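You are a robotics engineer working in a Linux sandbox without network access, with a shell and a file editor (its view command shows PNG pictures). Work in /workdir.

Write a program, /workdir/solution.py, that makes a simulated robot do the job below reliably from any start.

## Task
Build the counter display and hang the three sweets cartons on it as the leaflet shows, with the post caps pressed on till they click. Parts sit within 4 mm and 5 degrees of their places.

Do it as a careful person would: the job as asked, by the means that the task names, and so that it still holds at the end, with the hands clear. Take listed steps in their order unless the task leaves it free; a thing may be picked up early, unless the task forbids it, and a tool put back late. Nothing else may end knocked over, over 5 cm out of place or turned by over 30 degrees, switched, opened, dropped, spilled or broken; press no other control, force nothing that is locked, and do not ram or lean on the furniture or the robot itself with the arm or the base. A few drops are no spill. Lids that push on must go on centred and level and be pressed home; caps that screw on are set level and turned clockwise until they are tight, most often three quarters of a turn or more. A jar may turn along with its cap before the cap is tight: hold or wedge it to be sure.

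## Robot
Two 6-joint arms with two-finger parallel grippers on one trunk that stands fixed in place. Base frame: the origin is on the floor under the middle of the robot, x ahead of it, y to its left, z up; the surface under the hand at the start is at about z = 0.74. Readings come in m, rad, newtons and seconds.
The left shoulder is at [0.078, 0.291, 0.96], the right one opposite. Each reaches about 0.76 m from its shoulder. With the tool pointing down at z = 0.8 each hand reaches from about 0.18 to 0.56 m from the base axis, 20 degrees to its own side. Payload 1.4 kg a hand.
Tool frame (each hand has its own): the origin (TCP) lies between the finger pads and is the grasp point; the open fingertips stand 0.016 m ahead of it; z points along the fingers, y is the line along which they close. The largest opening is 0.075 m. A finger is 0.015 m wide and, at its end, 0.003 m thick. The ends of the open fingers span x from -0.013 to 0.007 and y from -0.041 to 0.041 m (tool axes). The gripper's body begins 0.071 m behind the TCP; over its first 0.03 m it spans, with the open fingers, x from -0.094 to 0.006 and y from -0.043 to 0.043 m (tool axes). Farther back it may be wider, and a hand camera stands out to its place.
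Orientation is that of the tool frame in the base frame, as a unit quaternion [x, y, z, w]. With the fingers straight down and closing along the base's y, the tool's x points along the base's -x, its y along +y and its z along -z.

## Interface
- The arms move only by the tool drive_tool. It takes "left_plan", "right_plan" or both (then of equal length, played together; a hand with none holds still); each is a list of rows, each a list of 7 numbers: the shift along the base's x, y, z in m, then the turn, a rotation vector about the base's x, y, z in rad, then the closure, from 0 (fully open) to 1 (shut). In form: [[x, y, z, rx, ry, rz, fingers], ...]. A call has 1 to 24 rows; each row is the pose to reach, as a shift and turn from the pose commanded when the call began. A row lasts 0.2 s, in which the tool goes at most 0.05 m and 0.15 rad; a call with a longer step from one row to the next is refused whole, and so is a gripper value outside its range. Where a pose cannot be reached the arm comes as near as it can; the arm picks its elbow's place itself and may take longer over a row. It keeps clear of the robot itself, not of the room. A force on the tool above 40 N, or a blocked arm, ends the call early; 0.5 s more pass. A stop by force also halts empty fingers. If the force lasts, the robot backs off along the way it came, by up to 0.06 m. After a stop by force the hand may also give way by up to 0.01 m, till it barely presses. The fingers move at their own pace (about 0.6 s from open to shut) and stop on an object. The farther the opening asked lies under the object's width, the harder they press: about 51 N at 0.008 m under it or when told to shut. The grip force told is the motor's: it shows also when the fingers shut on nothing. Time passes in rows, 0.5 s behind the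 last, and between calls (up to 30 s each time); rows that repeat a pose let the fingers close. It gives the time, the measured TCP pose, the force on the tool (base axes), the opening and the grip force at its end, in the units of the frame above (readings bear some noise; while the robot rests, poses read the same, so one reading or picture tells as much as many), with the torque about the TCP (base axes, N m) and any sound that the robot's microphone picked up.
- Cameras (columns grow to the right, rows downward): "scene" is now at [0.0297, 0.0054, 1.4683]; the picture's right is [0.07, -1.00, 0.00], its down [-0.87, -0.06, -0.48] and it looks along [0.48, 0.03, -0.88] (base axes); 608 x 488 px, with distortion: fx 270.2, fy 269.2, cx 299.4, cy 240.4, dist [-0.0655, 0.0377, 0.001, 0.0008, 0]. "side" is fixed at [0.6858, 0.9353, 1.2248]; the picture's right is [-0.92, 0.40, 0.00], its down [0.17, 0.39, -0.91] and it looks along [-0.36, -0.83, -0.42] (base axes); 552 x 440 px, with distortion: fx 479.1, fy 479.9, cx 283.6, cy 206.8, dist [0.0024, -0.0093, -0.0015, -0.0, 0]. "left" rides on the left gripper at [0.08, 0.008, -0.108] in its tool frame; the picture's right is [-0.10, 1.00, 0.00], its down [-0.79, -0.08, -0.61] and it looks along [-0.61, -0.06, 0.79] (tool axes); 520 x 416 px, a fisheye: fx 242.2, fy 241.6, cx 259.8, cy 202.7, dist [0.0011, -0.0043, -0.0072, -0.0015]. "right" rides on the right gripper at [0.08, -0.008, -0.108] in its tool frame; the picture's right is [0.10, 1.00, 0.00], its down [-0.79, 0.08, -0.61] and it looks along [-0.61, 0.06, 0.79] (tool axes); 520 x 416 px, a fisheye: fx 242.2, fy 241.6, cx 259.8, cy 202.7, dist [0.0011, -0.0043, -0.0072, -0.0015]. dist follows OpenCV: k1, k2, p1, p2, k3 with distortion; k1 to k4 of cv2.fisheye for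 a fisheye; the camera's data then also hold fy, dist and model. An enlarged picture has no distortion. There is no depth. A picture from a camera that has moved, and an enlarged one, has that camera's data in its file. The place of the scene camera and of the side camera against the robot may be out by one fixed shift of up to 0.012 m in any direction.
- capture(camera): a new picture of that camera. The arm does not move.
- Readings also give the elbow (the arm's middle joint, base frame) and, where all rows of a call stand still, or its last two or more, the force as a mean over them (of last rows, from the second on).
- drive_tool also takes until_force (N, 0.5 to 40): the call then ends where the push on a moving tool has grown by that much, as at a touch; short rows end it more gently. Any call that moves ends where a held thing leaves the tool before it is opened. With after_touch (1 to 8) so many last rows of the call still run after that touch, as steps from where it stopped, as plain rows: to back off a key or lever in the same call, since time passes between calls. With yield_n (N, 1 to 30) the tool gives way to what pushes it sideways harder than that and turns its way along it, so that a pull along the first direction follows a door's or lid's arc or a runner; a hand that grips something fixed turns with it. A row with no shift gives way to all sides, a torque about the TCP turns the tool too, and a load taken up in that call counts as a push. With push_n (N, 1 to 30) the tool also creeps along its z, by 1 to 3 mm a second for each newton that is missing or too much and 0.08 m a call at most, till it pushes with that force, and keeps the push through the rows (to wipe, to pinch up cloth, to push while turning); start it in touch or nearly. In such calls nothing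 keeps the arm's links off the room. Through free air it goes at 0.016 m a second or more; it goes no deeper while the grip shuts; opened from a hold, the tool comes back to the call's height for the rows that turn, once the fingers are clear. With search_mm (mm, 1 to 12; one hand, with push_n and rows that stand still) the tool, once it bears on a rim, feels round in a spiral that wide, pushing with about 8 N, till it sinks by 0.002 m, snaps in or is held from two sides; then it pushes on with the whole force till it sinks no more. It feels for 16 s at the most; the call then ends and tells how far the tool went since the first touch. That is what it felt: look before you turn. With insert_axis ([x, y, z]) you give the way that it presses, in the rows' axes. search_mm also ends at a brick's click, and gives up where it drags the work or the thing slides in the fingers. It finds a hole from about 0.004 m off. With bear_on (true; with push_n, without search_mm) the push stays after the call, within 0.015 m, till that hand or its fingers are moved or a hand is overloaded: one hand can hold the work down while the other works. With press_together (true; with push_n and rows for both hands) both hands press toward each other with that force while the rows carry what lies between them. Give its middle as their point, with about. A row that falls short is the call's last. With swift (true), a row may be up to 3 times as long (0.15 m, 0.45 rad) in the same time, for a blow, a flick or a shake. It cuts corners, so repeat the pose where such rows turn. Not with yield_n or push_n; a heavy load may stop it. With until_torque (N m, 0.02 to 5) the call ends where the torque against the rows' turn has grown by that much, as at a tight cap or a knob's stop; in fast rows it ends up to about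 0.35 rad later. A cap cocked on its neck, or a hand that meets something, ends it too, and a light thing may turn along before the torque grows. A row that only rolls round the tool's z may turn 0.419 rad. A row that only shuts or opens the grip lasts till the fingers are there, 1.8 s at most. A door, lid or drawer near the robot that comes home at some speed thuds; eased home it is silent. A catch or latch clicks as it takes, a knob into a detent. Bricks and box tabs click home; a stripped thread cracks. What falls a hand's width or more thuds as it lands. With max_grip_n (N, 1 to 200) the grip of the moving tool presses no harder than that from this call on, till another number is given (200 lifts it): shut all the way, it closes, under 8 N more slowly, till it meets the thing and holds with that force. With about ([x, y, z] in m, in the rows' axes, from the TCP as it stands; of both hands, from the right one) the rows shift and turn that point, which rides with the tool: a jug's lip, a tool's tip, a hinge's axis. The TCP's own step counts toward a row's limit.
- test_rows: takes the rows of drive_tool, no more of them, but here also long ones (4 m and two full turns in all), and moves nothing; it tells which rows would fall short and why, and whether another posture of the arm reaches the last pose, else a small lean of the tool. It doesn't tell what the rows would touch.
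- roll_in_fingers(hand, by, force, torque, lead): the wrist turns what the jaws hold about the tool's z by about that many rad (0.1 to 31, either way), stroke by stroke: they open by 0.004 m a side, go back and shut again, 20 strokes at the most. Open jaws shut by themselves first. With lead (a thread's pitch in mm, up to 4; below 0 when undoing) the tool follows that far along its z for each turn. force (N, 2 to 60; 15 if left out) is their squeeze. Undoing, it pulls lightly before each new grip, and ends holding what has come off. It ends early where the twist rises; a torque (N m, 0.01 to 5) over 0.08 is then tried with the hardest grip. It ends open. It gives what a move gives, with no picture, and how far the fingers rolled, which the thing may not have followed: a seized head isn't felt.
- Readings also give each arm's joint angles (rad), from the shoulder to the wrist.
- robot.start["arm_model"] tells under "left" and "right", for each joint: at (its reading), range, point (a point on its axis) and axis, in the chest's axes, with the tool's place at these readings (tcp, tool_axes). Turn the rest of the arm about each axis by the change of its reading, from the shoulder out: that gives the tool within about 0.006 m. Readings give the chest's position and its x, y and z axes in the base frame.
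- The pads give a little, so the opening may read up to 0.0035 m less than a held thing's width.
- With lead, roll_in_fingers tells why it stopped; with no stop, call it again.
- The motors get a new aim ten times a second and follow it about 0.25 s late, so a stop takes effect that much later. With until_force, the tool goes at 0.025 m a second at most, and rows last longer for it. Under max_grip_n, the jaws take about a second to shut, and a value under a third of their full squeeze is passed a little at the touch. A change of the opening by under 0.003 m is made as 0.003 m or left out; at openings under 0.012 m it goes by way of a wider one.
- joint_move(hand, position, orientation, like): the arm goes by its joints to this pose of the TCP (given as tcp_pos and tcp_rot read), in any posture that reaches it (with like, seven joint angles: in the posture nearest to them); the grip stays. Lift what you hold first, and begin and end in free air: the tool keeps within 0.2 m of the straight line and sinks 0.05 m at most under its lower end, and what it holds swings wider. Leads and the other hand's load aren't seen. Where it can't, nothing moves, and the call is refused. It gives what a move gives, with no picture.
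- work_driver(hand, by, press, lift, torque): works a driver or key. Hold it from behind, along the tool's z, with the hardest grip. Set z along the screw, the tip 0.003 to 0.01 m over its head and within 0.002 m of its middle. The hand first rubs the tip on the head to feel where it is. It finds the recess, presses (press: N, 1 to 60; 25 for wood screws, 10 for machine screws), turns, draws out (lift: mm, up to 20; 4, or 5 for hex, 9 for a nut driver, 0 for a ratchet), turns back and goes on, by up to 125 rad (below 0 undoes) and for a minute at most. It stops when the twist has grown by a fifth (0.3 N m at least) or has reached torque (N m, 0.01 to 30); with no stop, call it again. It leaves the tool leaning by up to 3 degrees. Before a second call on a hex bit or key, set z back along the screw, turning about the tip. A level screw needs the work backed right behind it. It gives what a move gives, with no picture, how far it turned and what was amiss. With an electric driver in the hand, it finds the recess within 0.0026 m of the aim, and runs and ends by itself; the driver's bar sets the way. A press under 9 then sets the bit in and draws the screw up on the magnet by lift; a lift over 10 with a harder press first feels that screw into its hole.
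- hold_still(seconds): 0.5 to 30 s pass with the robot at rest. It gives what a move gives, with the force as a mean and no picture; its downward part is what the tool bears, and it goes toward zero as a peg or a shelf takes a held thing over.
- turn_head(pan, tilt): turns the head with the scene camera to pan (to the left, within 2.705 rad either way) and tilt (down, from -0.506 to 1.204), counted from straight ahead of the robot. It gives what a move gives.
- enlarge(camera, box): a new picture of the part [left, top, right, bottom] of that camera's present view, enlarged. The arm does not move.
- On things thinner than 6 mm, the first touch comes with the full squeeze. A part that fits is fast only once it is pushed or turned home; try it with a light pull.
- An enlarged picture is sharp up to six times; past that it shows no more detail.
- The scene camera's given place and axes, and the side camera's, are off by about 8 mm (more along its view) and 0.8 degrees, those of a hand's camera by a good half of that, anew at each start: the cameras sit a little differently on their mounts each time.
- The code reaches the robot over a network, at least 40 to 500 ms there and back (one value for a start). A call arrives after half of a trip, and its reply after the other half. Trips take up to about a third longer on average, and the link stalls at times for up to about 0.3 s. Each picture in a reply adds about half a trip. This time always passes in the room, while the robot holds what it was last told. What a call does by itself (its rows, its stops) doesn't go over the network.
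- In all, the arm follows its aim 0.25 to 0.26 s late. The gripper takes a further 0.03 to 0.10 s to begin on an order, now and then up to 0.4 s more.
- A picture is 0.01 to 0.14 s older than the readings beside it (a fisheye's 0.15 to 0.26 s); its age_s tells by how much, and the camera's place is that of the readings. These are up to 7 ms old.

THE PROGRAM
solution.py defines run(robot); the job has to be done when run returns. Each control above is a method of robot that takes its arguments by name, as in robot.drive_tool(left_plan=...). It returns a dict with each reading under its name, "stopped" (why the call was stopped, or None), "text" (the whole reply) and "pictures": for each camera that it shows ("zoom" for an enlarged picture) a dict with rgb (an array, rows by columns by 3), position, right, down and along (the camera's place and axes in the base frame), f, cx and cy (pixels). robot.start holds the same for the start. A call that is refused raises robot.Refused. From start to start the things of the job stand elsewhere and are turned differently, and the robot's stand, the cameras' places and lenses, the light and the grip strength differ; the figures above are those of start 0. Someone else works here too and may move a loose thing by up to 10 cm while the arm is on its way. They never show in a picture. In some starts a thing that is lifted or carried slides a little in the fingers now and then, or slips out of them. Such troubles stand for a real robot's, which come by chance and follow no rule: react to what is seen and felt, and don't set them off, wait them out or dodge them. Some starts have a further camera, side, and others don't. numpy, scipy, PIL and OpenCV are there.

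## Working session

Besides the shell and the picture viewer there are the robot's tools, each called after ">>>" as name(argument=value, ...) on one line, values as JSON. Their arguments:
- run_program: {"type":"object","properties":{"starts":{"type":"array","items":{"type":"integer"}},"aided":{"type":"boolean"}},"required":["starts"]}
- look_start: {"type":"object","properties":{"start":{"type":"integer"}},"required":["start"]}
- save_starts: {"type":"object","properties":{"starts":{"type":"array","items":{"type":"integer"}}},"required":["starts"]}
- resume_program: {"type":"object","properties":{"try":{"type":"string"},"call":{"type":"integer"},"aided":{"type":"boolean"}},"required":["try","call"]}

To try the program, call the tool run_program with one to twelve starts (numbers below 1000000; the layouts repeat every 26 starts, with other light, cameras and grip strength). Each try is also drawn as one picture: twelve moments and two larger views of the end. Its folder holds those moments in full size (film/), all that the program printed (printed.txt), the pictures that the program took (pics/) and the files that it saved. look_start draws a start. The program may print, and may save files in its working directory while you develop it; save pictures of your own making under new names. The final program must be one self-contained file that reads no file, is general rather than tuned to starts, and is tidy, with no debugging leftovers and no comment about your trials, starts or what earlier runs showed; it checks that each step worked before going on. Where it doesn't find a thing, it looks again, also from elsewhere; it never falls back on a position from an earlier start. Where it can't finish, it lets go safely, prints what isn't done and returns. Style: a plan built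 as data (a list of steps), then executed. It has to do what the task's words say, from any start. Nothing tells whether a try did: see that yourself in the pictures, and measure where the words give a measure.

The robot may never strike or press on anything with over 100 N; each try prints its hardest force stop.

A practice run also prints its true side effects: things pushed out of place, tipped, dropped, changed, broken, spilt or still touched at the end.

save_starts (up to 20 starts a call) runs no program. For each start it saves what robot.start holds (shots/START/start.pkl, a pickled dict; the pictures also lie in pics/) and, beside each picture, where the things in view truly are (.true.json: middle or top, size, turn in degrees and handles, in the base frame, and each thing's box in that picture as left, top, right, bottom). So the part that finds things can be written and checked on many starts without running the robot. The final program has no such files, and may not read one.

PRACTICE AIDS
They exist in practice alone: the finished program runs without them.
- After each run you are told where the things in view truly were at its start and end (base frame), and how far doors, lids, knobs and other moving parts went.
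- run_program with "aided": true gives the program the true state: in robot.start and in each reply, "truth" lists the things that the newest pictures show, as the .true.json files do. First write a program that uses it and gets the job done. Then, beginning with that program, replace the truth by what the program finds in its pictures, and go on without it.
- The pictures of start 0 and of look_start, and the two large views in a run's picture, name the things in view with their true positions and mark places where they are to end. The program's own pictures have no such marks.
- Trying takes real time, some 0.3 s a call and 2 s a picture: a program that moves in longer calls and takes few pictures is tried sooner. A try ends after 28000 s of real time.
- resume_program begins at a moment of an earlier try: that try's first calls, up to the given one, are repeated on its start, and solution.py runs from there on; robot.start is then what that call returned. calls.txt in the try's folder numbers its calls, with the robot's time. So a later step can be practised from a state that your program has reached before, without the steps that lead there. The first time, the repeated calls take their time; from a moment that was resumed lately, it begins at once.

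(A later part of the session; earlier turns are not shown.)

```bash
cd /workdir; cat src/g_job.py
```

```text
from f_robot import *  # DEV


# ---------------------------------------------------------------- keeping track of the parts

# Left-hand tool poses in the base frame (mm, then lean, heading and roll in degrees); the right hand's are mirrored.
LOOKOUTS = [(300, 250, 1000, 0, 0, 0), (350, 200, 970, 20, -50, 20), (330, 120, 980, 10, 40, -50), (380, 280, 960, 5, -20, -70)]
FOUND = 0.15


def ball(middle, radius):
    return middle + radius * np.vstack([np.zeros(3), np.eye(3), -np.eye(3)])


def nearest_same(part, T, like):
    """Pose T, turned so that the part looks the same and comes nearest to the pose like."""
    return max((T @ same for same in SAME[part.kind]), key=lambda S: np.trace(S[:3, :3].T @ like[:3, :3]))


def doubt(part, frame, spread):
    """Covariance of a part's pose about its middle, from the spread of its shifts and turns in a frame of its own."""
    middle = inv(frame) @ pose(part.shape.centre)
    J = untwist(inv(middle) @ twist(1e-5 * np.eye(6)) @ middle).T / 1e-5 * spread
    return J @ J.T


def in_fingers(hand):
    return doubt(hand.part, hand.grasp.tool, sigmas((4, 1, 4), (1.2, 5, 1.2)))


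def in_place(part):
    """How a part may sit in its fixture or in the display."""
    shift, angle = {"foot": (0.7, 0.15), "post": (0.7, 0.7), "hook": (1.5, 1.5), "cap": (1.5, 2), "carton": (4, 4)}.get(part.kind, (1.5, 1))
    return doubt(part, np.eye(4), sigmas(shift, angle))


class Eyes:
    """Finds the parts and measures where they are."""

    def __init__(self, rig):
        self.rig, self.world, self.hands = rig, rig.world, rig.hands

    def lookout(self, hand, k):
        x, y, z, lean, heading, roll = LOOKOUTS[k]
        side = hand.arm.side
        T = inv(self.world.kit) @ at(x, side * y, z, rot(Z, side * heading * DEG) @ rot(Y, -lean * DEG) @ rot(Z, side * roll * DEG) @ DOWN)
        if hand.arm.gap(hand.arm.solve(T)[None], OPEN, self.world.planes(hand.index))[0] < 0.02:
            return []
        hand.travel_to(T)
        return self.rig.look(hand)[1]

    def survey(self):
        """Finds the head's place and the loose things, and learns each arm's errors."""
        tiles = self.rig.tiles()
        self.rig.fit_head(tiles, sigmas(3, 0.5))
        views = self.rig.head_views(tiles)
        self.locate_lost(views)
        for hand in self.hands:
            views += [view for k in range(len(LOOKOUTS)) for view in self.lookout(hand, k)]
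            hand.park()
        for part in self.world.loose():
            self.recognise(part, views)
        self.locate_lost(views)

    def lost(self):
        return [p for p in self.world.parts if p.pose is None]

    def locate_lost(self, views):
        """Looks for each lost part in the seats of its kind, and lying anywhere."""
        for part in self.lost():
            bodies = self.world.standing()
            seats = self.world.free_seats(part)
            options = [(*confirm(part, self.world.as_built(seat).pose, views, bodies), seat) for seat in seats]
            options = [option for option in options if option[0] > FOUND]
            if not any(score > 2 * FOUND for score, _, _ in options):
                options.append((*search(part, views, bodies), None))
            score, T, seat = max(options, key=lambda option: option[0])
            if score > FOUND:
                part.lay(T, seat)
            TRACE.found(self, part)  # DEV

    def recognise(self, part, views):
        """Finds a loose part anew near where it was; if it is not there, it counts as lost."""
        score, T = identify(part, part.middle, views, self.world.standing([part]))
        if score > FOUND:
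            part.lay(nearest_same(part, T, part.pose))
        else:
            part.lose()
        TRACE.found(self, part, score, views)  # DEV

    def gone(self, part, view):
        """Whether a view shows bare ground where a loose part should be."""
        projection, vote = view.patch(part, part.middle, 1.7 * part.shape.radius, self.world.standing([part]))
        inside = outlines(part.shape, projection @ part.pose[None], vote.shape)[0] > 0
        return part.colour != "metal" and vote[inside].mean() < -0.4

    def glance(self):
        """Looks whether the loose things are still where they were, and finds those that are not."""
        view, = self.rig.head_views([self.rig.capture("scene")])
        moved = [part for part in self.world.loose() if self.gone(part, view)]
        for part in moved:
            TRACE.say("gone", part.name)  # DEV
            part.lose()
        if moved:
            self.find_lost()

    def find_lost(self):
        """Searches from the head, then from the free hands."""
        for hand in self.hands:
            hand.park()
        views = self.rig.head_views(self.rig.tiles())
        for part in self.world.loose():
            if any(self.gone(part, view) for view in views):
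                self.recognise(part, views)
        self.locate_lost(views)
        for hand in self.hands if not any(hand.part for hand in self.hands) else ():
            for k in range(len(LOOKOUTS)):
                if self.lost():
                    views += self.lookout(hand, k)
                    self.locate_lost(views)
            hand.park()

    def measure(self, hand, part, point):
        """Looks closely at a part that the hand is about to take at point, or has just left."""
        if part.seat.name == "table":
            self.recognise(part, self.rig.look(hand, spots=[ball(part.middle, min(part.shape.radius * 1.4, 0.1))], unsure=[part])[1])
        elif all(self.rig.look(hand, {part: wide * in_place(part)}, [ball(point, 0.04)])[0][part] < SURE for wide in (1, 16)):
            part.lose()
        if part.pose is None:
            raise Trouble(f"the {part.name} is not where it was")

    def check_hold(self, hand, seat=None):
        """Measures how the part sits in the fingers, and where the parts stand that make the seat."""
        part, mates = hand.part, self.world.mates(seat) if seat else []
        mine, spots = apply(part.pose, part.shape.points), []
        for mate in mates:
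            theirs = apply(mate.pose, mate.shape.points)
            apart = norm(mine[:, None] - theirs, axis=2)
            close = apart < apart.min() + 0.022
            spots.append(np.vstack([mine[close.any(1)], theirs[close.any(0)]]))
        for wide, enough in ((1, 0.42), (10, 0.36), (1, SURE)):
            doubts = {part: wide * in_fingers(hand), **{mate: in_place(mate) for mate in mates}}
            before = [mate.pose for mate in mates]
            quality, views = self.rig.look(hand, doubts, spots or [mine[::7]])
            for mate, T in zip(mates, before):
                mate.pose = mate.pose if self.world.sits_well(mate) else T
            if not quality[part] < enough:
                return
            if wide > 1:
                self.seek_in_hand(hand, views)
        raise Trouble(f"the {part.name} is not to be made out in the {hand.name} hand")

    def seek_in_hand(self, hand, views):
        """Finds a part that has slid or swung far in the fingers, or has turned flat to the pads."""
        part, grasp, tool = hand.part, hand.grasp.tool, hand.tool
        closing = grasp[:3, 1]
        flat = Rotation.align_vectors([np.sign(closing) * (np.abs(closing) == np.abs(closing).max())], [closing])[0].as_matrix()
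        holds = [grasp, pose(grasp[:3, 3], flat @ grasp[:3, :3])][:1 + (hand.grasp.skew > 4 * DEG)]
        moves = [at(x, 0, z + 8) @ turn(Y, a) @ at(z=-8) for a in (0, -15, 15, -30, 30, -50, 50, -75, 75)
                 for x, z in ((0, 0), (12, 0), (-12, 0), (0, 12))[:4 if abs(a) < 20 else 1]]
        bodies = self.world.standing([part])
        fits = [fit_part(part, tool @ move @ inv(hold), views, bodies, sigmas(4, 5)) for hold in holds for move in moves]
        T, match = max(fits, key=lambda fit: fit[1])
        TRACE.say("seek in hand", round(match, 2), (step_between(part.pose, T) / sigmas(1, 1)).round())  # DEV
        if match > 0.4:
            part.pose, hand.grasp = T, replace(hand.grasp, tool=inv(T) @ tool)


# ---------------------------------------------------------------- handling the parts

# Shifts (mm) with which one try after another aims at a seat.
NUDGES = [(0, 0), (0, 0), (0, 1), (0, -1), (1, 0), (-1, 0), (1.4, 1.4), (-1.4, -1.4)]


class Handler:
    """Picks parts up, passes them from hand to hand and puts them into seats."""

    def __init__(self, rig, eyes):
        self.rig, self.eyes, self.world, self.hands = rig, eyes, rig.world, rig.hands

    def holder(self, part):
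        return next((hand for hand in self.hands if hand.part is part), None)

    @contextlib.contextmanager
    def trying(self, place, grasp):
        """Notes a grasp at a place if it ends in trouble, so that the next try differs."""
        try:
            yield
        except Trouble:
            self.world.failures.append((grasp.hand, place @ grasp.tool))
            raise

    def close_in(self, hand, part, grasp, back):
        """From the stand-off to the grasp; shuts the fingers."""
        T = part.pose @ grasp.tool
        hand.aim = hand.read
        stopped = hand.slide(T @ pose(0.8 * back), T, until_force=12)
        if not stopped and hand.off(T) < 8 * MM:
            hand.settle(T, 1.3 * MM)
        if hand.off(T) < 5 * MM and hand.take(part, grasp):
            return
        hand.slide(T @ pose(back))
        raise Trouble(f"the {hand.name} hand did not get hold of the {part.name}")

    def pick(self, hand, part, grasp):
        """Takes a part out of its seat, unless a close look shows that it lies otherwise than the grasp needs."""
        self.hands[1 - hand.index].park()
        back = self.world.reach(part, replace(part.seat, pose=part.pose), grasp[None])[1][0]
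        expected = part.pose
        hand.travel_to(part.pose @ grasp.tool @ pose(back), opening(grasp.width))
        self.eyes.measure(hand, part, apply(part.pose, grasp.tool[:3, 3]))
        seat = replace(part.seat, pose=part.pose)
        if same_pose(part, expected, part.pose, 2 * MM, 2.5 * DEG) or (
                same_pose(part, expected, part.pose, 8 * MM, 12 * DEG) and np.isfinite(self.world.reach(part, seat, grasp[None])[0][0])):
            self.close_in(hand, part, grasp, back)
            hand.slide(*[T @ grasp.tool for T in seat.poses()[1:]])
            self.eyes.check_hold(hand)

    def hand_over(self, giver, leg):
        part, taker = giver.part, self.hands[1 - giver.index]
        taker.park()
        giver.travel_to(leg.seat.pose @ giver.grasp.tool)
        self.eyes.check_hold(giver)
        back = self.world.meeting(part, leg.seat.pose, leg.taker, leg.grasp)[1]
        away = self.world.meeting(part, leg.seat.pose, leg.grasp, leg.taker)[1]
        taker.travel_to(part.pose @ leg.taker.tool @ pose(back), opening(leg.taker.width))
        spots = [ball(apply(part.pose, leg.taker.tool[:3, 3]), 0.05)]
        if self.rig.look(taker, {part: doubt(part, pose(part.shape.centre), sigmas(3, 2.5))}, spots)[0][part] < SURE:
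            raise Trouble(f"the {taker.name} hand does not see the {part.name}")
        self.close_in(taker, part, leg.taker, back)
        giver.let_go()
        giver.slide(giver.tool @ pose(away))
        giver.park()
        self.eyes.check_hold(taker)

    def line_up(self, hand, seat, nudge):
        """Brings the held part to the start of its way into a seat. Gives the tool's poses along that way."""
        for _ in range(3):
            if seat.name != "table":
                self.eyes.check_hold(hand, seat)
            way = [at(*nudge) @ T @ hand.grasp.tool for T in self.world.as_built(seat).poses()[::-1]]
            if hand.arm.slack(hand.arm.solve(np.array(way))).min() < -0.015:
                raise Trouble(f"the {hand.part.name} has turned too far in the fingers")
            corners = apply(inv(hand.grasp.tool), hand.part.shape.corners)
            heights = corners @ way[0][2, :3]
            near = hand.off(way[0], corners) < 7 * MM
            hand.settle(way[0], (1.2 if seat.mouth else 3) * MM, corners[heights < heights.min() + 0.02])
            if near:
                break
        return way

    @staticmethod
    def rub(hand, T, radius, lift):
        """Moves the part round in a circle, lift mm higher than tool pose T has it, and ends at T."""
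        middle = pose(apply(T @ inv(hand.grasp.tool), hand.part.shape.centre))
        hand.slide(*[middle @ at(radius * np.cos(a), radius * np.sin(a), lift) @ turn(Z, 0.4 * radius * np.cos(3 * a)) @ inv(middle) @ T
                     for a in np.arange(9) * np.pi / 4], T)

    def pass_rim(self, hand, seat, way):
        """Lowers the part a little past the seat's rim. While it catches there, it is rubbed round in wider circles."""
        depth = min(12, seat.mouth + 1)
        T = at(z=seat.mouth - depth - seat.way[0][2]) @ way[-2]
        hand.slide(*way[1:-1], T, step=0.008)
        for radius in (2.5, 4.5, None):
            sunk = depth - hand.above(T) / MM
            TRACE.say("probe", round(sunk, 1))  # DEV
            if sunk > min(6, seat.mouth / 2.5):
                return True
            if radius:
                self.rub(hand, T, radius, max(depth - 6, 0))
        return False

    def enter(self, hand, seat, way):
        """Takes the part along the way into the seat. Tells whether it went in."""
        if seat.mouth:
            if not self.pass_rim(hand, seat, way):
                return False
        elif len(way) > 2:
            if hand.slide(*way[1:-1], until_force=6) or hand.off(way[-2]) > 6 * MM:
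                return False
            hand.settle(way[-2], 1.3 * MM)
        if seat.name.startswith("notch"):
            return self.find_notch(hand, way[-1])
        stopped = hand.slide(way[-1], until_force=10)
        for force in (2, 5):
            if not stopped and hand.above(way[-1]) > 2.5 * MM:
                hand.press(way[-1], force)
        TRACE.say("entered", round(hand.above(way[-1]) / MM, 1))  # DEV
        return hand.above(way[-1]) < (0.015 if seat.name == "table" else 5 * MM)

    @staticmethod
    def find_notch(hand, T):
        """Lowers a hook whose lip is behind the board. While it lands on a tooth, it is lifted and tried to the side.

        It is let go in any case, since pulling it back could lift the board.
        """
        hand.slide(T, step=0.005)
        for aside in (0, 1.3, -1.3, 2.4, -2.4):
            TRACE.say("entered", round(hand.above(T) / MM, 1), (1000 * step_between(T, hand.tool)).round(1))  # DEV
            if hand.above(T) < 4 * MM:
                break
            hand.slide(at(0, aside, 11) @ T)
            hand.settle(at(0, aside, 11) @ T, 0.8 * MM, inv(hand.grasp.tool)[None, :3, 3])
            hand.slide(at(y=aside) @ T, step=0.005)
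        return True

    def press_home(self, part):
        """Presses a cap down on its middle with the shut fingertips, harder and harder, till it clicks."""
        presses = fingertip_presses((0, 0, part.shape.corners[:, 2].max() / MM))
        cost, backs = self.world.reach(part, replace(part.seat, pose=part.pose, way=up(5)), presses)
        best = (cost + presses.cost).argmin()
        if not np.isfinite(cost[best]):
            raise Trouble(f"there is no way to press the {part.name}")
        hand, press, clicks = self.hands[presses.hand[best]], presses[best], self.rig.clicks
        TRACE.say("press", hand.name, press.tool[:3, 2].round(2), press.tool[:3, 0].round(2), cost[best].round(2))  # DEV
        with self.trying(part.pose, press):
            self.hands[1 - hand.index].park()
            hand.travel_to(part.pose @ press.tool @ pose(backs[best]), 0)
            self.eyes.measure(hand, part, part.middle)
            T = self.world.as_built(part.seat).pose @ press.tool
            hand.slide(at(z=10) @ T)
            hand.settle(at(z=10) @ T, MM)
            hand.slide(T, step=0.005)
            for force in (7, 13, 17, 21, 25, 30):
                hand.press(T, force)
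                TRACE.say("cap", force, (1000 * step_between(T, hand.tool)).round(1), hand.reading("force"))  # DEV
                part.clicked = self.rig.clicks > clicks
                if part.clicked or norm((hand.tool - T)[:2, 3]) > 7 * MM:
                    break
            hand.press(T, 0)
            hand.slide(at(z=10) @ T, T @ pose(backs[best]))
            self.eyes.measure(hand, part, part.middle)
            if not part.clicked:
                raise Trouble(f"the {part.name} did not click")

    def put(self, hand, leg):
        """Brings the held part into a seat, lets go, backs off and looks at it."""
        part, seat, clicks = hand.part, leg.seat, self.rig.clicks
        back = self.world.reach(part, seat, leg.grasp[None])[1][0]
        self.hands[1 - hand.index].park()
        hand.travel_to(self.world.as_built(seat).poses()[-1] @ hand.grasp.tool)
        for nudge in NUDGES:
            way = self.line_up(hand, seat, nudge)
            if self.enter(hand, seat, way):
                break
            hand.slide(*way[-2::-1])
        else:
            raise Trouble(f"the {part.name} does not go into place")
        hand.let_go()
        seat, part.clicked = SEATS.get(seat.name, seat), self.rig.clicks > clicks
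        part.lay(nearest_same(part, self.world.as_built(seat).pose, seat.pose), seat)
        point = hand.tool[:3, 3]
        hand.slide(hand.tool @ pose(back), step=0.008)
        self.eyes.measure(hand, part, point)

    def route(self, part, goal, without=()):
        hand = self.holder(part)
        return self.world.route(part, hand.grasp[None] if hand else self.world.pickups(part, without), goal, without)

    def bring(self, part, goal, leg=None):
        """Takes a part to the goal seat, by way of other seats or the other hand where one grasp will not do."""
        for _ in range(12):
            hand = self.holder(part)
            if not leg or hand and not (hand.index == leg.grasp.hand
                                        and same_pose(part, inv(hand.grasp.tool), inv(leg.grasp.tool), 2 * MM, 3 * DEG)):
                leg = self.route(part, goal)
            TRACE.leg(self, part, leg)  # DEV
            if leg is None:
                raise Trouble(f"no way to bring the {part.name} there")
            if not hand:
                with self.trying(part.pose, leg.grasp):
                    self.pick(self.hands[leg.grasp.hand], part, leg.grasp)
                leg = leg if self.holder(part) else None
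            elif leg.taker is not None:
                with self.trying(leg.seat.pose, leg.taker):
                    self.hand_over(hand, leg)
            else:
                with self.trying(leg.seat.pose, leg.grasp):
                    self.put(hand, leg)
                if leg.final:
                    return
                leg = None
        raise Trouble(f"the {part.name} does not get any nearer")

    def get_rid(self, hand):
        """Puts down whatever the hand holds, wherever it can."""
        if hand.part and (leg := self.world.riddance(hand.part, hand.grasp)):
            with self.trying(leg.seat.pose, leg.grasp):
                self.put(hand, leg)


# ---------------------------------------------------------------- the job

@dataclass(frozen=True)
class Step:
    words: str
    kind: str
    goal: str
    colour: str = None
    action: str = "place"

    def takes(self, part):
        return part.kind == self.kind and self.colour in (None, part.colour)


PLAN = [
    Step("the left post into the foot", "post", "socket 0"),
    Step("the right post into the foot", "post", "socket 1"),
    Step("the plain pegboard into the grooves", "plain", "grooves plain"),
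    Step("the notched pegboard into the grooves", "notched", "grooves notched"),
    Step("the left hook into its notch", "hook", "notch 0"),
    Step("the middle hook into its notch", "hook", "notch 1"),
    Step("the right hook into its notch", "hook", "notch 2"),
    Step("the sign into the grooves", "sign", "grooves sign"),
    Step("the left cap onto its post", "cap", "top 0"),
    Step("the left cap pressed till it clicks", "cap", "top 0", action="press"),
    Step("the right cap onto its post", "cap", "top 1"),
    Step("the right cap pressed till it clicks", "cap", "top 1", action="press"),
    Step("the red carton onto the left hook", "carton", "peg 0", "red"),
    Step("the yellow carton onto the middle hook", "carton", "peg 1", "yellow"),
    Step("the pink carton onto the right hook", "carton", "peg 2", "pink"),
]
MOST_SETBACKS = 8


class Job:
    def __init__(self, robot, plan):
        self.plan, self.finished, self.checks = plan, set(), collections.Counter()
        self.rig = Rig(robot)
        self.world, self.hands = self.rig.world, self.rig.hands
        self.eyes = Eyes(self.rig)
        self.handler = Handler(self.rig, self.eyes)
        self.world.parts += [Part(f"{step.colour} carton", "carton", None, None, step.colour) for step in plan if step.colour]
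        self.world.parts += [Part("cap", "cap", None, None, "black") for step in plan if step.action == "press"]

    def is_done(self, step):
        part = self.world.in_seat(step.goal)
        return part and (part.clicked if step.action == "press" else step in self.finished)

    def undone(self):
        return [step for step in self.plan if not self.is_done(step)]

    def goal_of(self, part):
        steps = [step for step in self.plan if step.takes(part)]
        return SEATS[min(steps, key=lambda step: norm(SEATS[step.goal].pose[:3, 3] - part.middle)).goal]

    def put_aside(self, part, helps=lambda: True):
        """Moves a loose part to a better place, one at which helps() holds."""
        T, seat = part.pose, part.seat
        for leg in self.world.asides(part, self.goal_of(part)):
            part.lay(leg.seat.pose)
            good = helps()
            part.lay(T, seat)
            if good:
                self.handler.bring(part, leg.seat, replace(leg, final=True))
                return True
        return False

    def clear_behind(self):
        """Moves the loose things that the display would shut in, each when it is easiest to get at."""
        for part in self.world.loose():
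            if part.kind in SET_DOWN and part.middle[0] > -0.06 and (later := self.world.built().hardship(part)) > 2.8:
                now, soon = self.world.hardship(part), self.world.built(["post"]).hardship(part)
                TRACE.say("behind", part.name, "%.1f %.1f %.1f" % (now, soon, later))  # DEV
                if now < later - 0.7 and (now < soon + 0.3 or all(self.world.in_seat(f"socket {i}") for i in (0, 1))):
                    self.put_aside(part)

    def clear_way(self, part, goal):
        """Moves a loose thing that stands in the way of a part."""
        others = [p for p in self.world.loose() if p is not part and p.kind in SET_DOWN]
        others.sort(key=lambda p: min(norm(p.middle - part.middle), norm(p.middle - goal.pose[:3, 3])))
        for count in (1, 2, 3):
            for group in itertools.combinations(others[:5 - count // 2], count):
                if self.handler.route(part, goal, group):
                    for blocker in group:
                        TRACE.say("blocker", blocker.name)  # DEV
                        if self.put_aside(blocker, lambda: self.handler.route(part, goal, [p for p in group if p is not blocker])):
                            return
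        raise Trouble(f"there is no way to get at the {part.name}")

    def candidates(self, step):
        """The parts that could be used for a step, the handiest first."""
        used = [self.world.in_seat(other.goal) for other in self.finished if other is not step]
        spare = [p for p in self.world.parts if step.takes(p) and p not in used]
        if any(p.pose is None for p in spare):
            self.eyes.find_lost()
        spare = [p for p in spare if p.pose is not None]
        if not spare:
            raise Trouble(f"no {step.kind} is to be found")
        return sorted(spare, key=lambda p: (p is not self.world.in_seat(step.goal), self.handler.holder(p) is None, -p.middle[1]))

    def place(self, step):
        """Works on bringing a part to its seat. The step is finished only once the part has been seen to sit well."""
        goal, part = SEATS[step.goal], self.world.in_seat(step.goal)
        self.finished.discard(step)
        if part and step.takes(part):
            self.checks[step] += 1
            TRACE.say("sits", part.name, (step_between(self.world.as_built(part.seat).pose @ pose(part.shape.centre), nearest_same(part, part.pose, part.seat.pose) @ pose(part.shape.centre)) / sigmas(1, 1)).round(1))  # DEV
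            if self.world.sits_well(part) or part.kind == "cap" or self.checks[step] > 3:
                return self.finished.add(step)
        for hand in self.hands:
            if hand.part and not step.takes(hand.part):
                self.handler.get_rid(hand)
        self.eyes.glance()
        if step.kind in ("post", "plain") and not any(hand.part for hand in self.hands):
            self.clear_behind()
        parts = self.candidates(step)
        if self.world.in_seat(step.goal) is not part:
            return
        for part in parts:
            if leg := self.handler.route(part, goal):
                return self.handler.bring(part, goal, leg)
            if hand := self.handler.holder(part):
                return self.handler.get_rid(hand)
        self.clear_way(parts[0], goal)

    def press(self, step):
        """Presses a cap home. After two tries without a click it is first set on anew."""
        part = self.world.in_seat(step.goal)
        self.checks[step] += 1
        if self.checks[step] % 3 == 0:
            self.handler.bring(part, SEATS[step.goal])
        else:
            self.handler.press_home(part)

    def inspect(self):
        """Looks the finished display over from the head, with the hands out of the way."""
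        for hand in self.hands:
            hand.park()
        views = self.rig.head_views([self.rig.enlarge("scene", self.rig.head_picture, apply(inv(self.rig.head), ball(at(z=140)[:3, 3], 0.15)))])
        for step in self.plan:
            part = self.world.in_seat(step.goal)
            score = confirm(part, part.pose, views, self.world.standing([part]))[0]
            TRACE.found(self, part)  # DEV
            if score < FOUND:
                part.lose()
                raise Trouble(f"the {part.name} is no longer in its place")

    def recover(self):
        """Gets the free hands clear, and finds what has been lost."""
        for hand in self.hands:
            hand.withdraw()
        if self.eyes.lost():
            self.eyes.find_lost()

    def execute(self):
        """Does the first step that is still to do, again and again, and gives up after too many setbacks on one."""
        setbacks = collections.Counter()
        chores = [self.eyes.survey]
        while max(setbacks.values(), default=0) < MOST_SETBACKS:
            step = next(iter(self.undone()), None)
            try:
                if chores:
                    chores.pop()()
                elif step:
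                    setbacks[step] or TRACE.save(self, str(self.plan.index(step)))  # DEV
                    setbacks[step] += 0.5
                    getattr(self, step.action)(step)
                else:
                    return self.inspect()
            except Trouble as trouble:
                print(f"Setback: {trouble}.")
                TRACE.say("TROUBLE", trouble)  # DEV
                setbacks[step] += 0.5
                chores.append(self.recover)

    def leave(self):
        """Puts down what is held and takes the hands away."""
        for hand in self.hands:
            for action in [self.handler.get_rid] * 3 + [Hand.withdraw] * 2:
                with contextlib.suppress(Trouble):
                    action(hand)


def run(robot):
    try:
        job = Job(robot, PLAN)
    except Trouble as trouble:
        return print(f"Nothing is done: {trouble}.")
    job.execute()
    job.leave()
    for step in job.undone():
        print(f"Not done: {step.words}.")
```

```bash
cd /workdir; cat src/c_planning.py | head -360
```

```text
from b_shapes import *  # DEV


# ---------------------------------------------------------------- grasps

@dataclass
class Grasps:
    """Ways to hold a part, as parallel arrays."""
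    tool: np.ndarray    # the tool's pose in the part's frame
    width: np.ndarray
    force: np.ndarray
    cost: np.ndarray
    hand: np.ndarray    # index into HANDS

    def __getitem__(self, i):
        return Grasps(*(a[i] for a in vars(self).values()))

    def __len__(self):
        return len(self.cost)

    def best(self, count):
        return self[np.argsort(self.cost)[:count]]

    def also(self, other):
        return Grasps(*(np.concatenate(pair) for pair in zip(vars(self).values(), vars(other).values())))

    @property
    def skew(self):
        """The angle between the pads and the faces of the part that they hold."""
        return np.arccos(np.abs(self.tool[..., :3, 1]).max(-1).clip(0, 1))

    def plus(self, cost):
        """Those that have a finite further cost, with that added."""
        return replace(self, cost=self.cost + cost)[np.isfinite(self.cost + cost)]


def pinches(point, axis, width, force, cost=0.0, depth=8, step=15, tilt=0):
    """Grasps that close along axis with the pads' middle at point, from all sides and either way round."""
    first = np.roll(axis, 1)
    frames = [rot(axis, a * DEG) @ np.array([np.cross(s * axis, first), s * axis, first]).T
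              for a in range(0, 360, step) for s in (1, -1)]
    return [(at(*point) @ turn(Y, tilt) @ pose(R=R) @ at(-1, 0, -depth), width * MM, force, cost) for R in frames]


def panel_pinches(height):
    rows = [p for y in (0, 30, -30, 60, -60) for p in pinches((0, y, height - 14), X, 6, 50, abs(y) / 100)]
    if height < 75:
        for y, tilt in itertools.product((0, 30, -30), (0, 7, -7, 14, -14)):
            width = height * np.cos(tilt * DEG) + 6 * abs(np.sin(tilt * DEG))
            rows += [p for p in pinches((0, y, height / 2), Z, width, 25, abs(y) / 60 + abs(tilt) / 20, depth=2, tilt=tilt)
                     if abs(p[0][1, 2]) < 0.55]
    else:
        for y, lean, half in itertools.product((35, -35), range(-90, 91, 10), (0, 180)):
            R = rot(Z, half * DEG) @ rot(Y, -lean * DEG) @ DOWN
            edge = ((-3 if half else 3, y, 77.8), (-7, 0, -13)) if lean > 0 else ((0, y, 77.8), (5 if lean else -1, 0, -16))
            rows.append((at(*edge[0], R=R) @ at(*edge[1]), 49 * MM, 50, abs(lean - 80) / 60))
    return rows


def hook_pinches():
    """By the peg, best at a slant from which the hand's camera still sees the hook's plate, or by the top."""
    by_peg = [p for x in (-22, -29, -36) for p in pinches((x, 0, -30.5), Y, 4, 50, -(x + 22) / 30, depth=7, step=5)]
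    return [(T, width, force, cost + 3 * ramp(T[0, 2], 0.68, 0.45)) for T, width, force, cost in by_peg] + pinches((0, 0, -5), X, 13.4, 50, 0.3, step=10)


PINCHES = {
    "post": lambda: [p for z in range(25, 230, 20) for axis, width in ((Y, 24), (X, 20))
                     for p in pinches((0, 0, z), axis, width, 50, abs(z - 125) / 100, depth=5)],
    "plain": lambda: panel_pinches(70),
    "notched": lambda: panel_pinches(85),
    "sign": lambda: panel_pinches(50),
    "hook": hook_pinches,
    "cap": lambda: [p for z in (7.5, 9.5, 11) for axis, width in ((Y, 29), (X, 25))
                    for p in pinches((0, 0, z), axis, width, 30, z / 15 - 0.5, depth=10, step=10)],
    "carton": lambda: [p for z in (22, 38) for x in (0, 8, -8) for p in pinches((x, 0, z), Y, 52, 12, abs(x) / 30, depth=6, step=10)]
    + [p for p in pinches((0, 0, 36), X, 34, 12, 0.5, depth=6, step=10)]
    + [p for p in pinches((0, 0, 90), X, 3, 15, 1.0, depth=8) if p[0][2, 2] < -0.7],
}


# Blocks (mm) within the parts that the fingers can close on: the axes to close along, the skew (degrees) and force they bear.
BLOCKS = {
    "post": [((span(10), span(12), (50, 200)), (0, 1), 15, 50)],
    "plain": [((span(3), span(80), (0, 70)), (0, 2, 2), 15, 30)],
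    "notched": [((span(3), span(110), (0, 75)), (0,), 10, 50), *[((span(3), span(24.5, y), (77, 85)), (1,), 8, 50) for y in (35, -35)]],
    "sign": [((span(3), span(80), (0, 50)), (0, 2, 2), 15, 30)],
    "hook": [(((-6.7, -3.7), span(10), (-40, 0)), (0, 1), 15, 30), ((span(6.7), span(10), (-17, 4)), (0, 1), 25, 30),
             (((-50, -10), span(2), span(2, -30)), (1, 2), 45, 50)],
    "cap": [((span(12.5), span(14.5), (0, 15)), (0, 1, 0, 1, 2), 40, 20)],
    "carton": [((span(17), span(26), (0, 52)), (0, 1, 1), 28, 12), ((span(1.5), span(24), (68, 96)), (0,), 15, 15)],
}


def random_grasps(kind, rng, n):
    """Grasps anywhere on the part's blocks and from any side, also askew."""
    blocks = [(np.array(size).T * MM, np.eye(3)[k], skew, force) for size, axes, skew, force in BLOCKS[kind] for k in axes]
    pick = rng.integers(len(blocks), size=n)
    size, axis, skew, force = (np.array(a)[pick] for a in zip(*blocks))
    skew = skew * DEG * rng.random(n)
    extent = size[:, 1] - size[:, 0]
    shift = (extent - 6 * MM).clip(0) * rng.uniform(-0.5, 0.5, (n, 3)) * (1 - axis)
    y = rng.choice([-1, 1], (n, 1)) * unit(axis + np.tan(skew)[:, None] * unit(np.cross(axis, rng.normal(size=(n, 3)))))
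    z = unit(np.cross(y, rng.normal(size=(n, 3))))
    tool = pose(size.mean(1) + shift, np.stack([np.cross(y, z), y, z], -1)) @ pose(rng.uniform([-3, 0, -12], [1, 0, -5], (n, 3)) * MM)
    width = np.minimum((np.abs(y) * extent).sum(1), (extent * axis).sum(1) / np.cos(skew) + 0.015 * np.tan(skew))
    cost = 2 + 5 * skew + norm(size.mean(1) + shift - SHAPES[kind].centre, axis=1) / SHAPES[kind].radius
    return Grasps(tool, width, force, cost, rng.integers(2, size=n))[width < OPEN - 4 * MM]


def hand_gap(T, width, planes):
    return np.min([gap(shape, poses, planes) for shape, poses in hand_bodies(T, width)], axis=0)


def fitting(kind, grasps):
    """Those grasps in which nothing but the pads touches the part."""
    return grasps[hand_gap(grasps.tool, grasps.width + 4 * MM, SHAPES[kind].planes) > 0.5 * MM]


def all_grasps(kind):
    tool, width, force, cost = (np.array(a * 2) for a in zip(*PINCHES[kind]()))
    return fitting(kind, Grasps(tool, width, force, cost, np.arange(len(cost)) // (len(cost) // 2)))


def fingertip_presses(point):
    """Tool poses with the lowest corner of the shut fingertips on a point (mm), the steepest being the cheapest."""
    lean, heading, roll = (a.ravel() for a in np.meshgrid(range(0, 61, 10), range(0, 360, 20), range(0, 360, 45)))
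    R = rot(Z, heading * DEG) @ rot(Y, lean * DEG) @ rot(Z, roll * DEG) @ DOWN
    tips = np.array(rect((-5, 7), span(3), 16)) * MM
    weight = np.exp(-R[:, 2] @ tips.T / MM)
    tool = at(*point) @ pose(R=R) @ pose(-weight @ tips / weight.sum(1, keepdims=True))
    fit = R[:, 2, 0] < np.sin(35 * DEG)
    tool, cost = np.tile(tool[fit], (2, 1, 1)), np.tile(lean[fit] / 30, 2)
    return Grasps(tool, np.zeros(len(cost)), np.zeros(len(cost)), cost, np.arange(len(cost)) // fit.sum())


def opening(width):
    return np.clip(width + 0.013, 0.016, OPEN)


# ---------------------------------------------------------------- parts and their seats

@dataclass
class Seat:
    """A place where a part stays by itself, with the way out of it as shifts (mm) from there."""
    name: str
    pose: np.ndarray
    way: tuple
    cost: float = 0.0
    mates: tuple = ()   # the seats of the parts that make this one
    mouth: float = 0    # how far (mm) above the seat the part first meets a rim that it has to pass

    def poses(self):
        leaning = self.pose @ HOOK_LEAN if self.way == HOOK_WAY else self.pose
        return [self.pose] + [at(*shift) @ leaning for shift in self.way]


@dataclass(eq=False)
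class Part:
    name: str
    kind: str
    pose: np.ndarray
    seat: Seat = None
    colour: str = None
    clicked: bool = False

    @property
    def shape(self):
        return SHAPES[self.kind]

    @property
    def middle(self):
        return apply(self.pose, self.shape.centre)

    def lay(self, T, seat=None):
        self.pose, self.seat = T, seat or resting(T)

    def lose(self):
        self.pose = self.seat = None


def up(*heights):
    return tuple((0, 0, z) for z in heights)


# A hook goes on with its top leaning toward the board, so that its lip is sure to pass behind.
HOOK_WAY, HOOK_LEAN = ((0, 0, 26), (-12, 0, 32)), at(0.2, 0, -17) @ turn(Y, 2) @ at(z=17)
PEG_WAY = ((0, 0, 7), (-12, 0, 7), (-22, 0, 12), (-42, 0, 12))
SEAT_LIST = [
    Seat("mat", at(), ()),
    *[Seat(f"holder {i}", at(x, y, 0), up(50), mouth=30) for i, (x, y) in enumerate(HOLDERS)],
    *[Seat(f"rack {kind}", at(x, RACK_Y, 0), up(37), mouth=17) for kind, x in RACKS.items()],
    *[Seat(f"rail {i}", at(0, y, RAIL_TOP), HOOK_WAY, mouth=17) for i, y in enumerate(RAIL_Y)],
    *[Seat(f"socket {i}", at(POST_X, s * POST_Y, 10), up(50), mates=("mat",), mouth=35) for i, s in enumerate((1, -1))],
    *[Seat(f"grooves {kind}", at(POST_X, 0, z), up(POST_TOP + 12 - z), mates=("socket 0", "socket 1"), mouth=POST_TOP - z)
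      for kind, z in (("plain", 45), ("notched", 115), ("sign", 200))],
    *[Seat(f"notch {i}", at(POST_X, y, 192), HOOK_WAY, mates=("grooves notched",), mouth=17) for i, y in enumerate(NOTCHES)],
    *[Seat(f"top {i}", at(POST_X, s * POST_Y, POST_TOP - 8), up(20), mates=(f"socket {i}",), mouth=8) for i, s in enumerate((1, -1))],
    *[Seat(f"peg {i}", at(POST_X - 37, y, 76), PEG_WAY, mates=(f"notch {i}",)) for i, y in enumerate(NOTCHES)],
]
SEATS = {seat.name: seat for seat in SEAT_LIST}


def resting(T, cost=0.0):
    return Seat("table", T, up(35), cost)


def dropped(shape, xy, R):
    """Poses with the shape's middle over xy, lowered until it touches the table, the mat or what is fixed on it."""
    T = pose(np.c_[xy, np.zeros(len(xy))], R) @ pose(-shape.centre)
    P = apply(T, np.vstack([shape.corners, shape.points[::3]]))
    floor = np.full(P.shape[:2], TABLE_Z * MM)
    for hull in MAT.hulls + STANDS.hulls + FOOT.hulls:
        low, high = hull.min(0), hull.max(0)
        if (xy.min(0) - shape.radius < high[:2]).all() and (xy.max(0) + shape.radius > low[:2]).all():
            floor = np.maximum(floor, np.where(((P[..., :2] > low[:2]) & (P[..., :2] < high[:2])).all(-1), high[2], -1))
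    T[:, 2, 3] += (floor - P[..., 2]).max(1)
    return T


def half_turn(axis, z=0):
    return at(z=z) @ turn(axis, 180) @ at(z=-z)


SAME = {kind: [np.eye(4), half_turn(Z)] for kind in SHAPES}
SAME["hook"] = [np.eye(4)]
SAME["post"] += [half_turn(X, 125), half_turn(Y, 125)]
SET_DOWN = {"cap": [at(), at(z=12.5) @ turn(Y, 90) @ at(z=-7.5), at(z=14.5) @ turn(X, 90) @ at(z=-7.5)],
            "carton": [at(), at(z=17) @ turn(Y, 90) @ at(z=-40)]}
TAKES = {"foot": ("mat",), "post": ("holder", "socket"), "hook": ("rail", "notch"), "cap": ("top",), "carton": ("peg",),
         **{kind: (f"rack {kind}", f"grooves {kind}") for kind in RACKS}}
LANE = Shape(solid(box((-250, 0), span(50), (-60, 150))), spacing=1000)


def same_pose(part, A, B, shift, angle):
    """Whether two poses put the part, or the part turned so that it looks the same, in one place."""
    centre = pose(part.shape.centre)
    steps = np.array([step_between(A @ same @ centre, B @ centre) for same in SAME[part.kind]])
    return ((norm(steps[:, :3], axis=1) < shift) & (norm(steps[:, 3:], axis=1) < angle)).any()


def variants(kind, seat):
    """The seat for each way round that the part may sit in it. A panel may be let go a little above its end."""
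    drops = (0, 14, 24) if seat.name.startswith("grooves") else (0,)
    return [replace(seat, pose=at(z=d) @ seat.pose @ same, way=tuple((x, y, z - d) for x, y, z in seat.way), cost=seat.cost + d / 20, mouth=seat.mouth - d)
            for d in drops for same in SAME[kind]]


# ---------------------------------------------------------------- what an arm can do

class Arm:
    """An arm's true kinematics in the kit frame, as far as the pictures have shown them."""

    def __init__(self, name, kit):
        self.name, self.side = name, 1 if name == "left" else -1
        self.shoulder = pose([0.06, 0.3 * self.side, 0.96])
        self.base = inv(kit) @ self.shoulder
        self.offset = np.zeros(6)

    def solve(self, T):
        return joints_for(self.side, inv(self.base) @ T)

    def frames(self, q):
        return [self.base @ F for F in links(self.side, q)]

    def slack(self, q):
        """How far joint angles stay from their limits and from the straight elbow."""
        read = q - self.offset
        room = np.minimum(read - JOINT_LOW, JOINT_HIGH - read)
        room[..., 2] = np.minimum((np.minimum(q, read)[..., 2] - FORE_ANGLE - 0.1) / 2, 2.6 - read[..., 2])
        return room.min(-1)

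    def bodies(self, q, width):
        F = self.frames(q)
        return list(zip(LIMBS, F)) + hand_bodies(F[-1], width)

    def gap(self, q, width, planes, load=None):
        """Clearance at each posture q; load: a held shape and its pose in the tool's frame."""
        bodies = self.bodies(q, width)[1:]
        if load:
            bodies.append((load[0], bodies[3][1] @ load[1]))
        with_shoulder = np.concatenate([planes, planes_of([(LIMBS[0], self.base)])])
        told = self.shoulder @ np.array(links(self.side, q - self.offset))
        return np.min([gap(shape, T, with_shoulder if k > 1 else planes) for k, (shape, T) in enumerate(bodies)]
                      + [gap(shape, T, GUARD.planes) for shape, T in [(LIMBS[3], told[3]), *hand_bodies(told[-1], width)]], axis=0)


# ---------------------------------------------------------------- choosing grasps

@dataclass
class Leg:
    """What to do with a held part: put it into a seat, or hold it out in the air for the other hand's grasp."""
    cost: float
    grasp: Grasps
    seat: Seat
    taker: Grasps = None
    final: bool = False


class World:
    """The arms, the parts and the furniture."""

    def __init__(self, kit):
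        self.parts = []
        self.rng = np.random.default_rng(0)
        self.failures = []      # hands and tool poses with which something went wrong
        self.grasps = {kind: all_grasps(kind) for kind in PINCHES}
        self.place(kit)

    def place(self, kit):
        """Sets the kit frame's pose in the robot's base frame."""
        self.kit = kit
        self.arms = [Arm(name, kit) for name in HANDS]

    def furniture(self):
        return [(shape, np.eye(4)) for shape in (TABLE, MAT, STANDS, ROOM)] + [(TRUNK, inv(self.kit))]

    def standing(self, without=()):
        """All bodies but the table and the mat."""
        return self.bodies(without)[2:]

    def bodies(self, without=()):
        return self.furniture() + [(p.shape, p.pose) for p in self.parts if p not in without and p.pose is not None]

    def loose(self):
        return [p for p in self.parts if p.seat and p.seat.name == "table"]

    def in_seat(self, name):
        return next((p for p in self.parts if p.seat and p.seat.name == name), None)

    def mates(self, seat):
        return [part for name in seat.mates if (part := self.in_seat(name))]

    def as_built(self, seat):
        """The seat, moved along with the parts that make it."""
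        mates = self.mates(seat)
        if not mates:
            return seat
        ideal, real = (np.vstack([apply(T(p), p.shape.corners) for p in mates]) for T in (lambda p: p.seat.pose, lambda p: p.pose))
        R = Rotation.align_vectors(real - real.mean(0), ideal - ideal.mean(0))[0].as_matrix()
        return replace(seat, pose=pose(real.mean(0) - R @ ideal.mean(0), R) @ seat.pose)

    def sits_well(self, part):
        return same_pose(part, self.as_built(part.seat).pose, part.pose, 3.5 * MM, 4.5 * DEG)

    def planes(self, hand, without=()):
        """What this hand has to keep clear of, with the other arm parked."""
        return planes_of(self.bodies(without) + self.arms[1 - hand].bodies(PARKED, OPEN))

    def misgiving(self, place, grasps):
        """A cost for each grasp that would bring a hand to about where it has failed before."""
        cost = np.zeros(len(grasps))
        for hand, T in self.failures if len(grasps) else ():
            cost += 1.2 * (grasps.hand == hand) * np.exp(-norm(step_between(T, place @ grasps.tool) / sigmas(30, 20), axis=1) ** 2)
        return cost

    def reach(self, part, seat, grasps, without=()):
        """The cost of each grasp at a seat (inf if it cannot be had), and the shift by which the open hand backs off."""
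        cost, back = np.full(len(grasps), np.inf), np.zeros((len(grasps), 3))
        stops = seat.poses()
        way = np.concatenate([seat.pose[None]] + [straight(a, b, 0.03) for a, b in zip(stops, stops[1:])])
```

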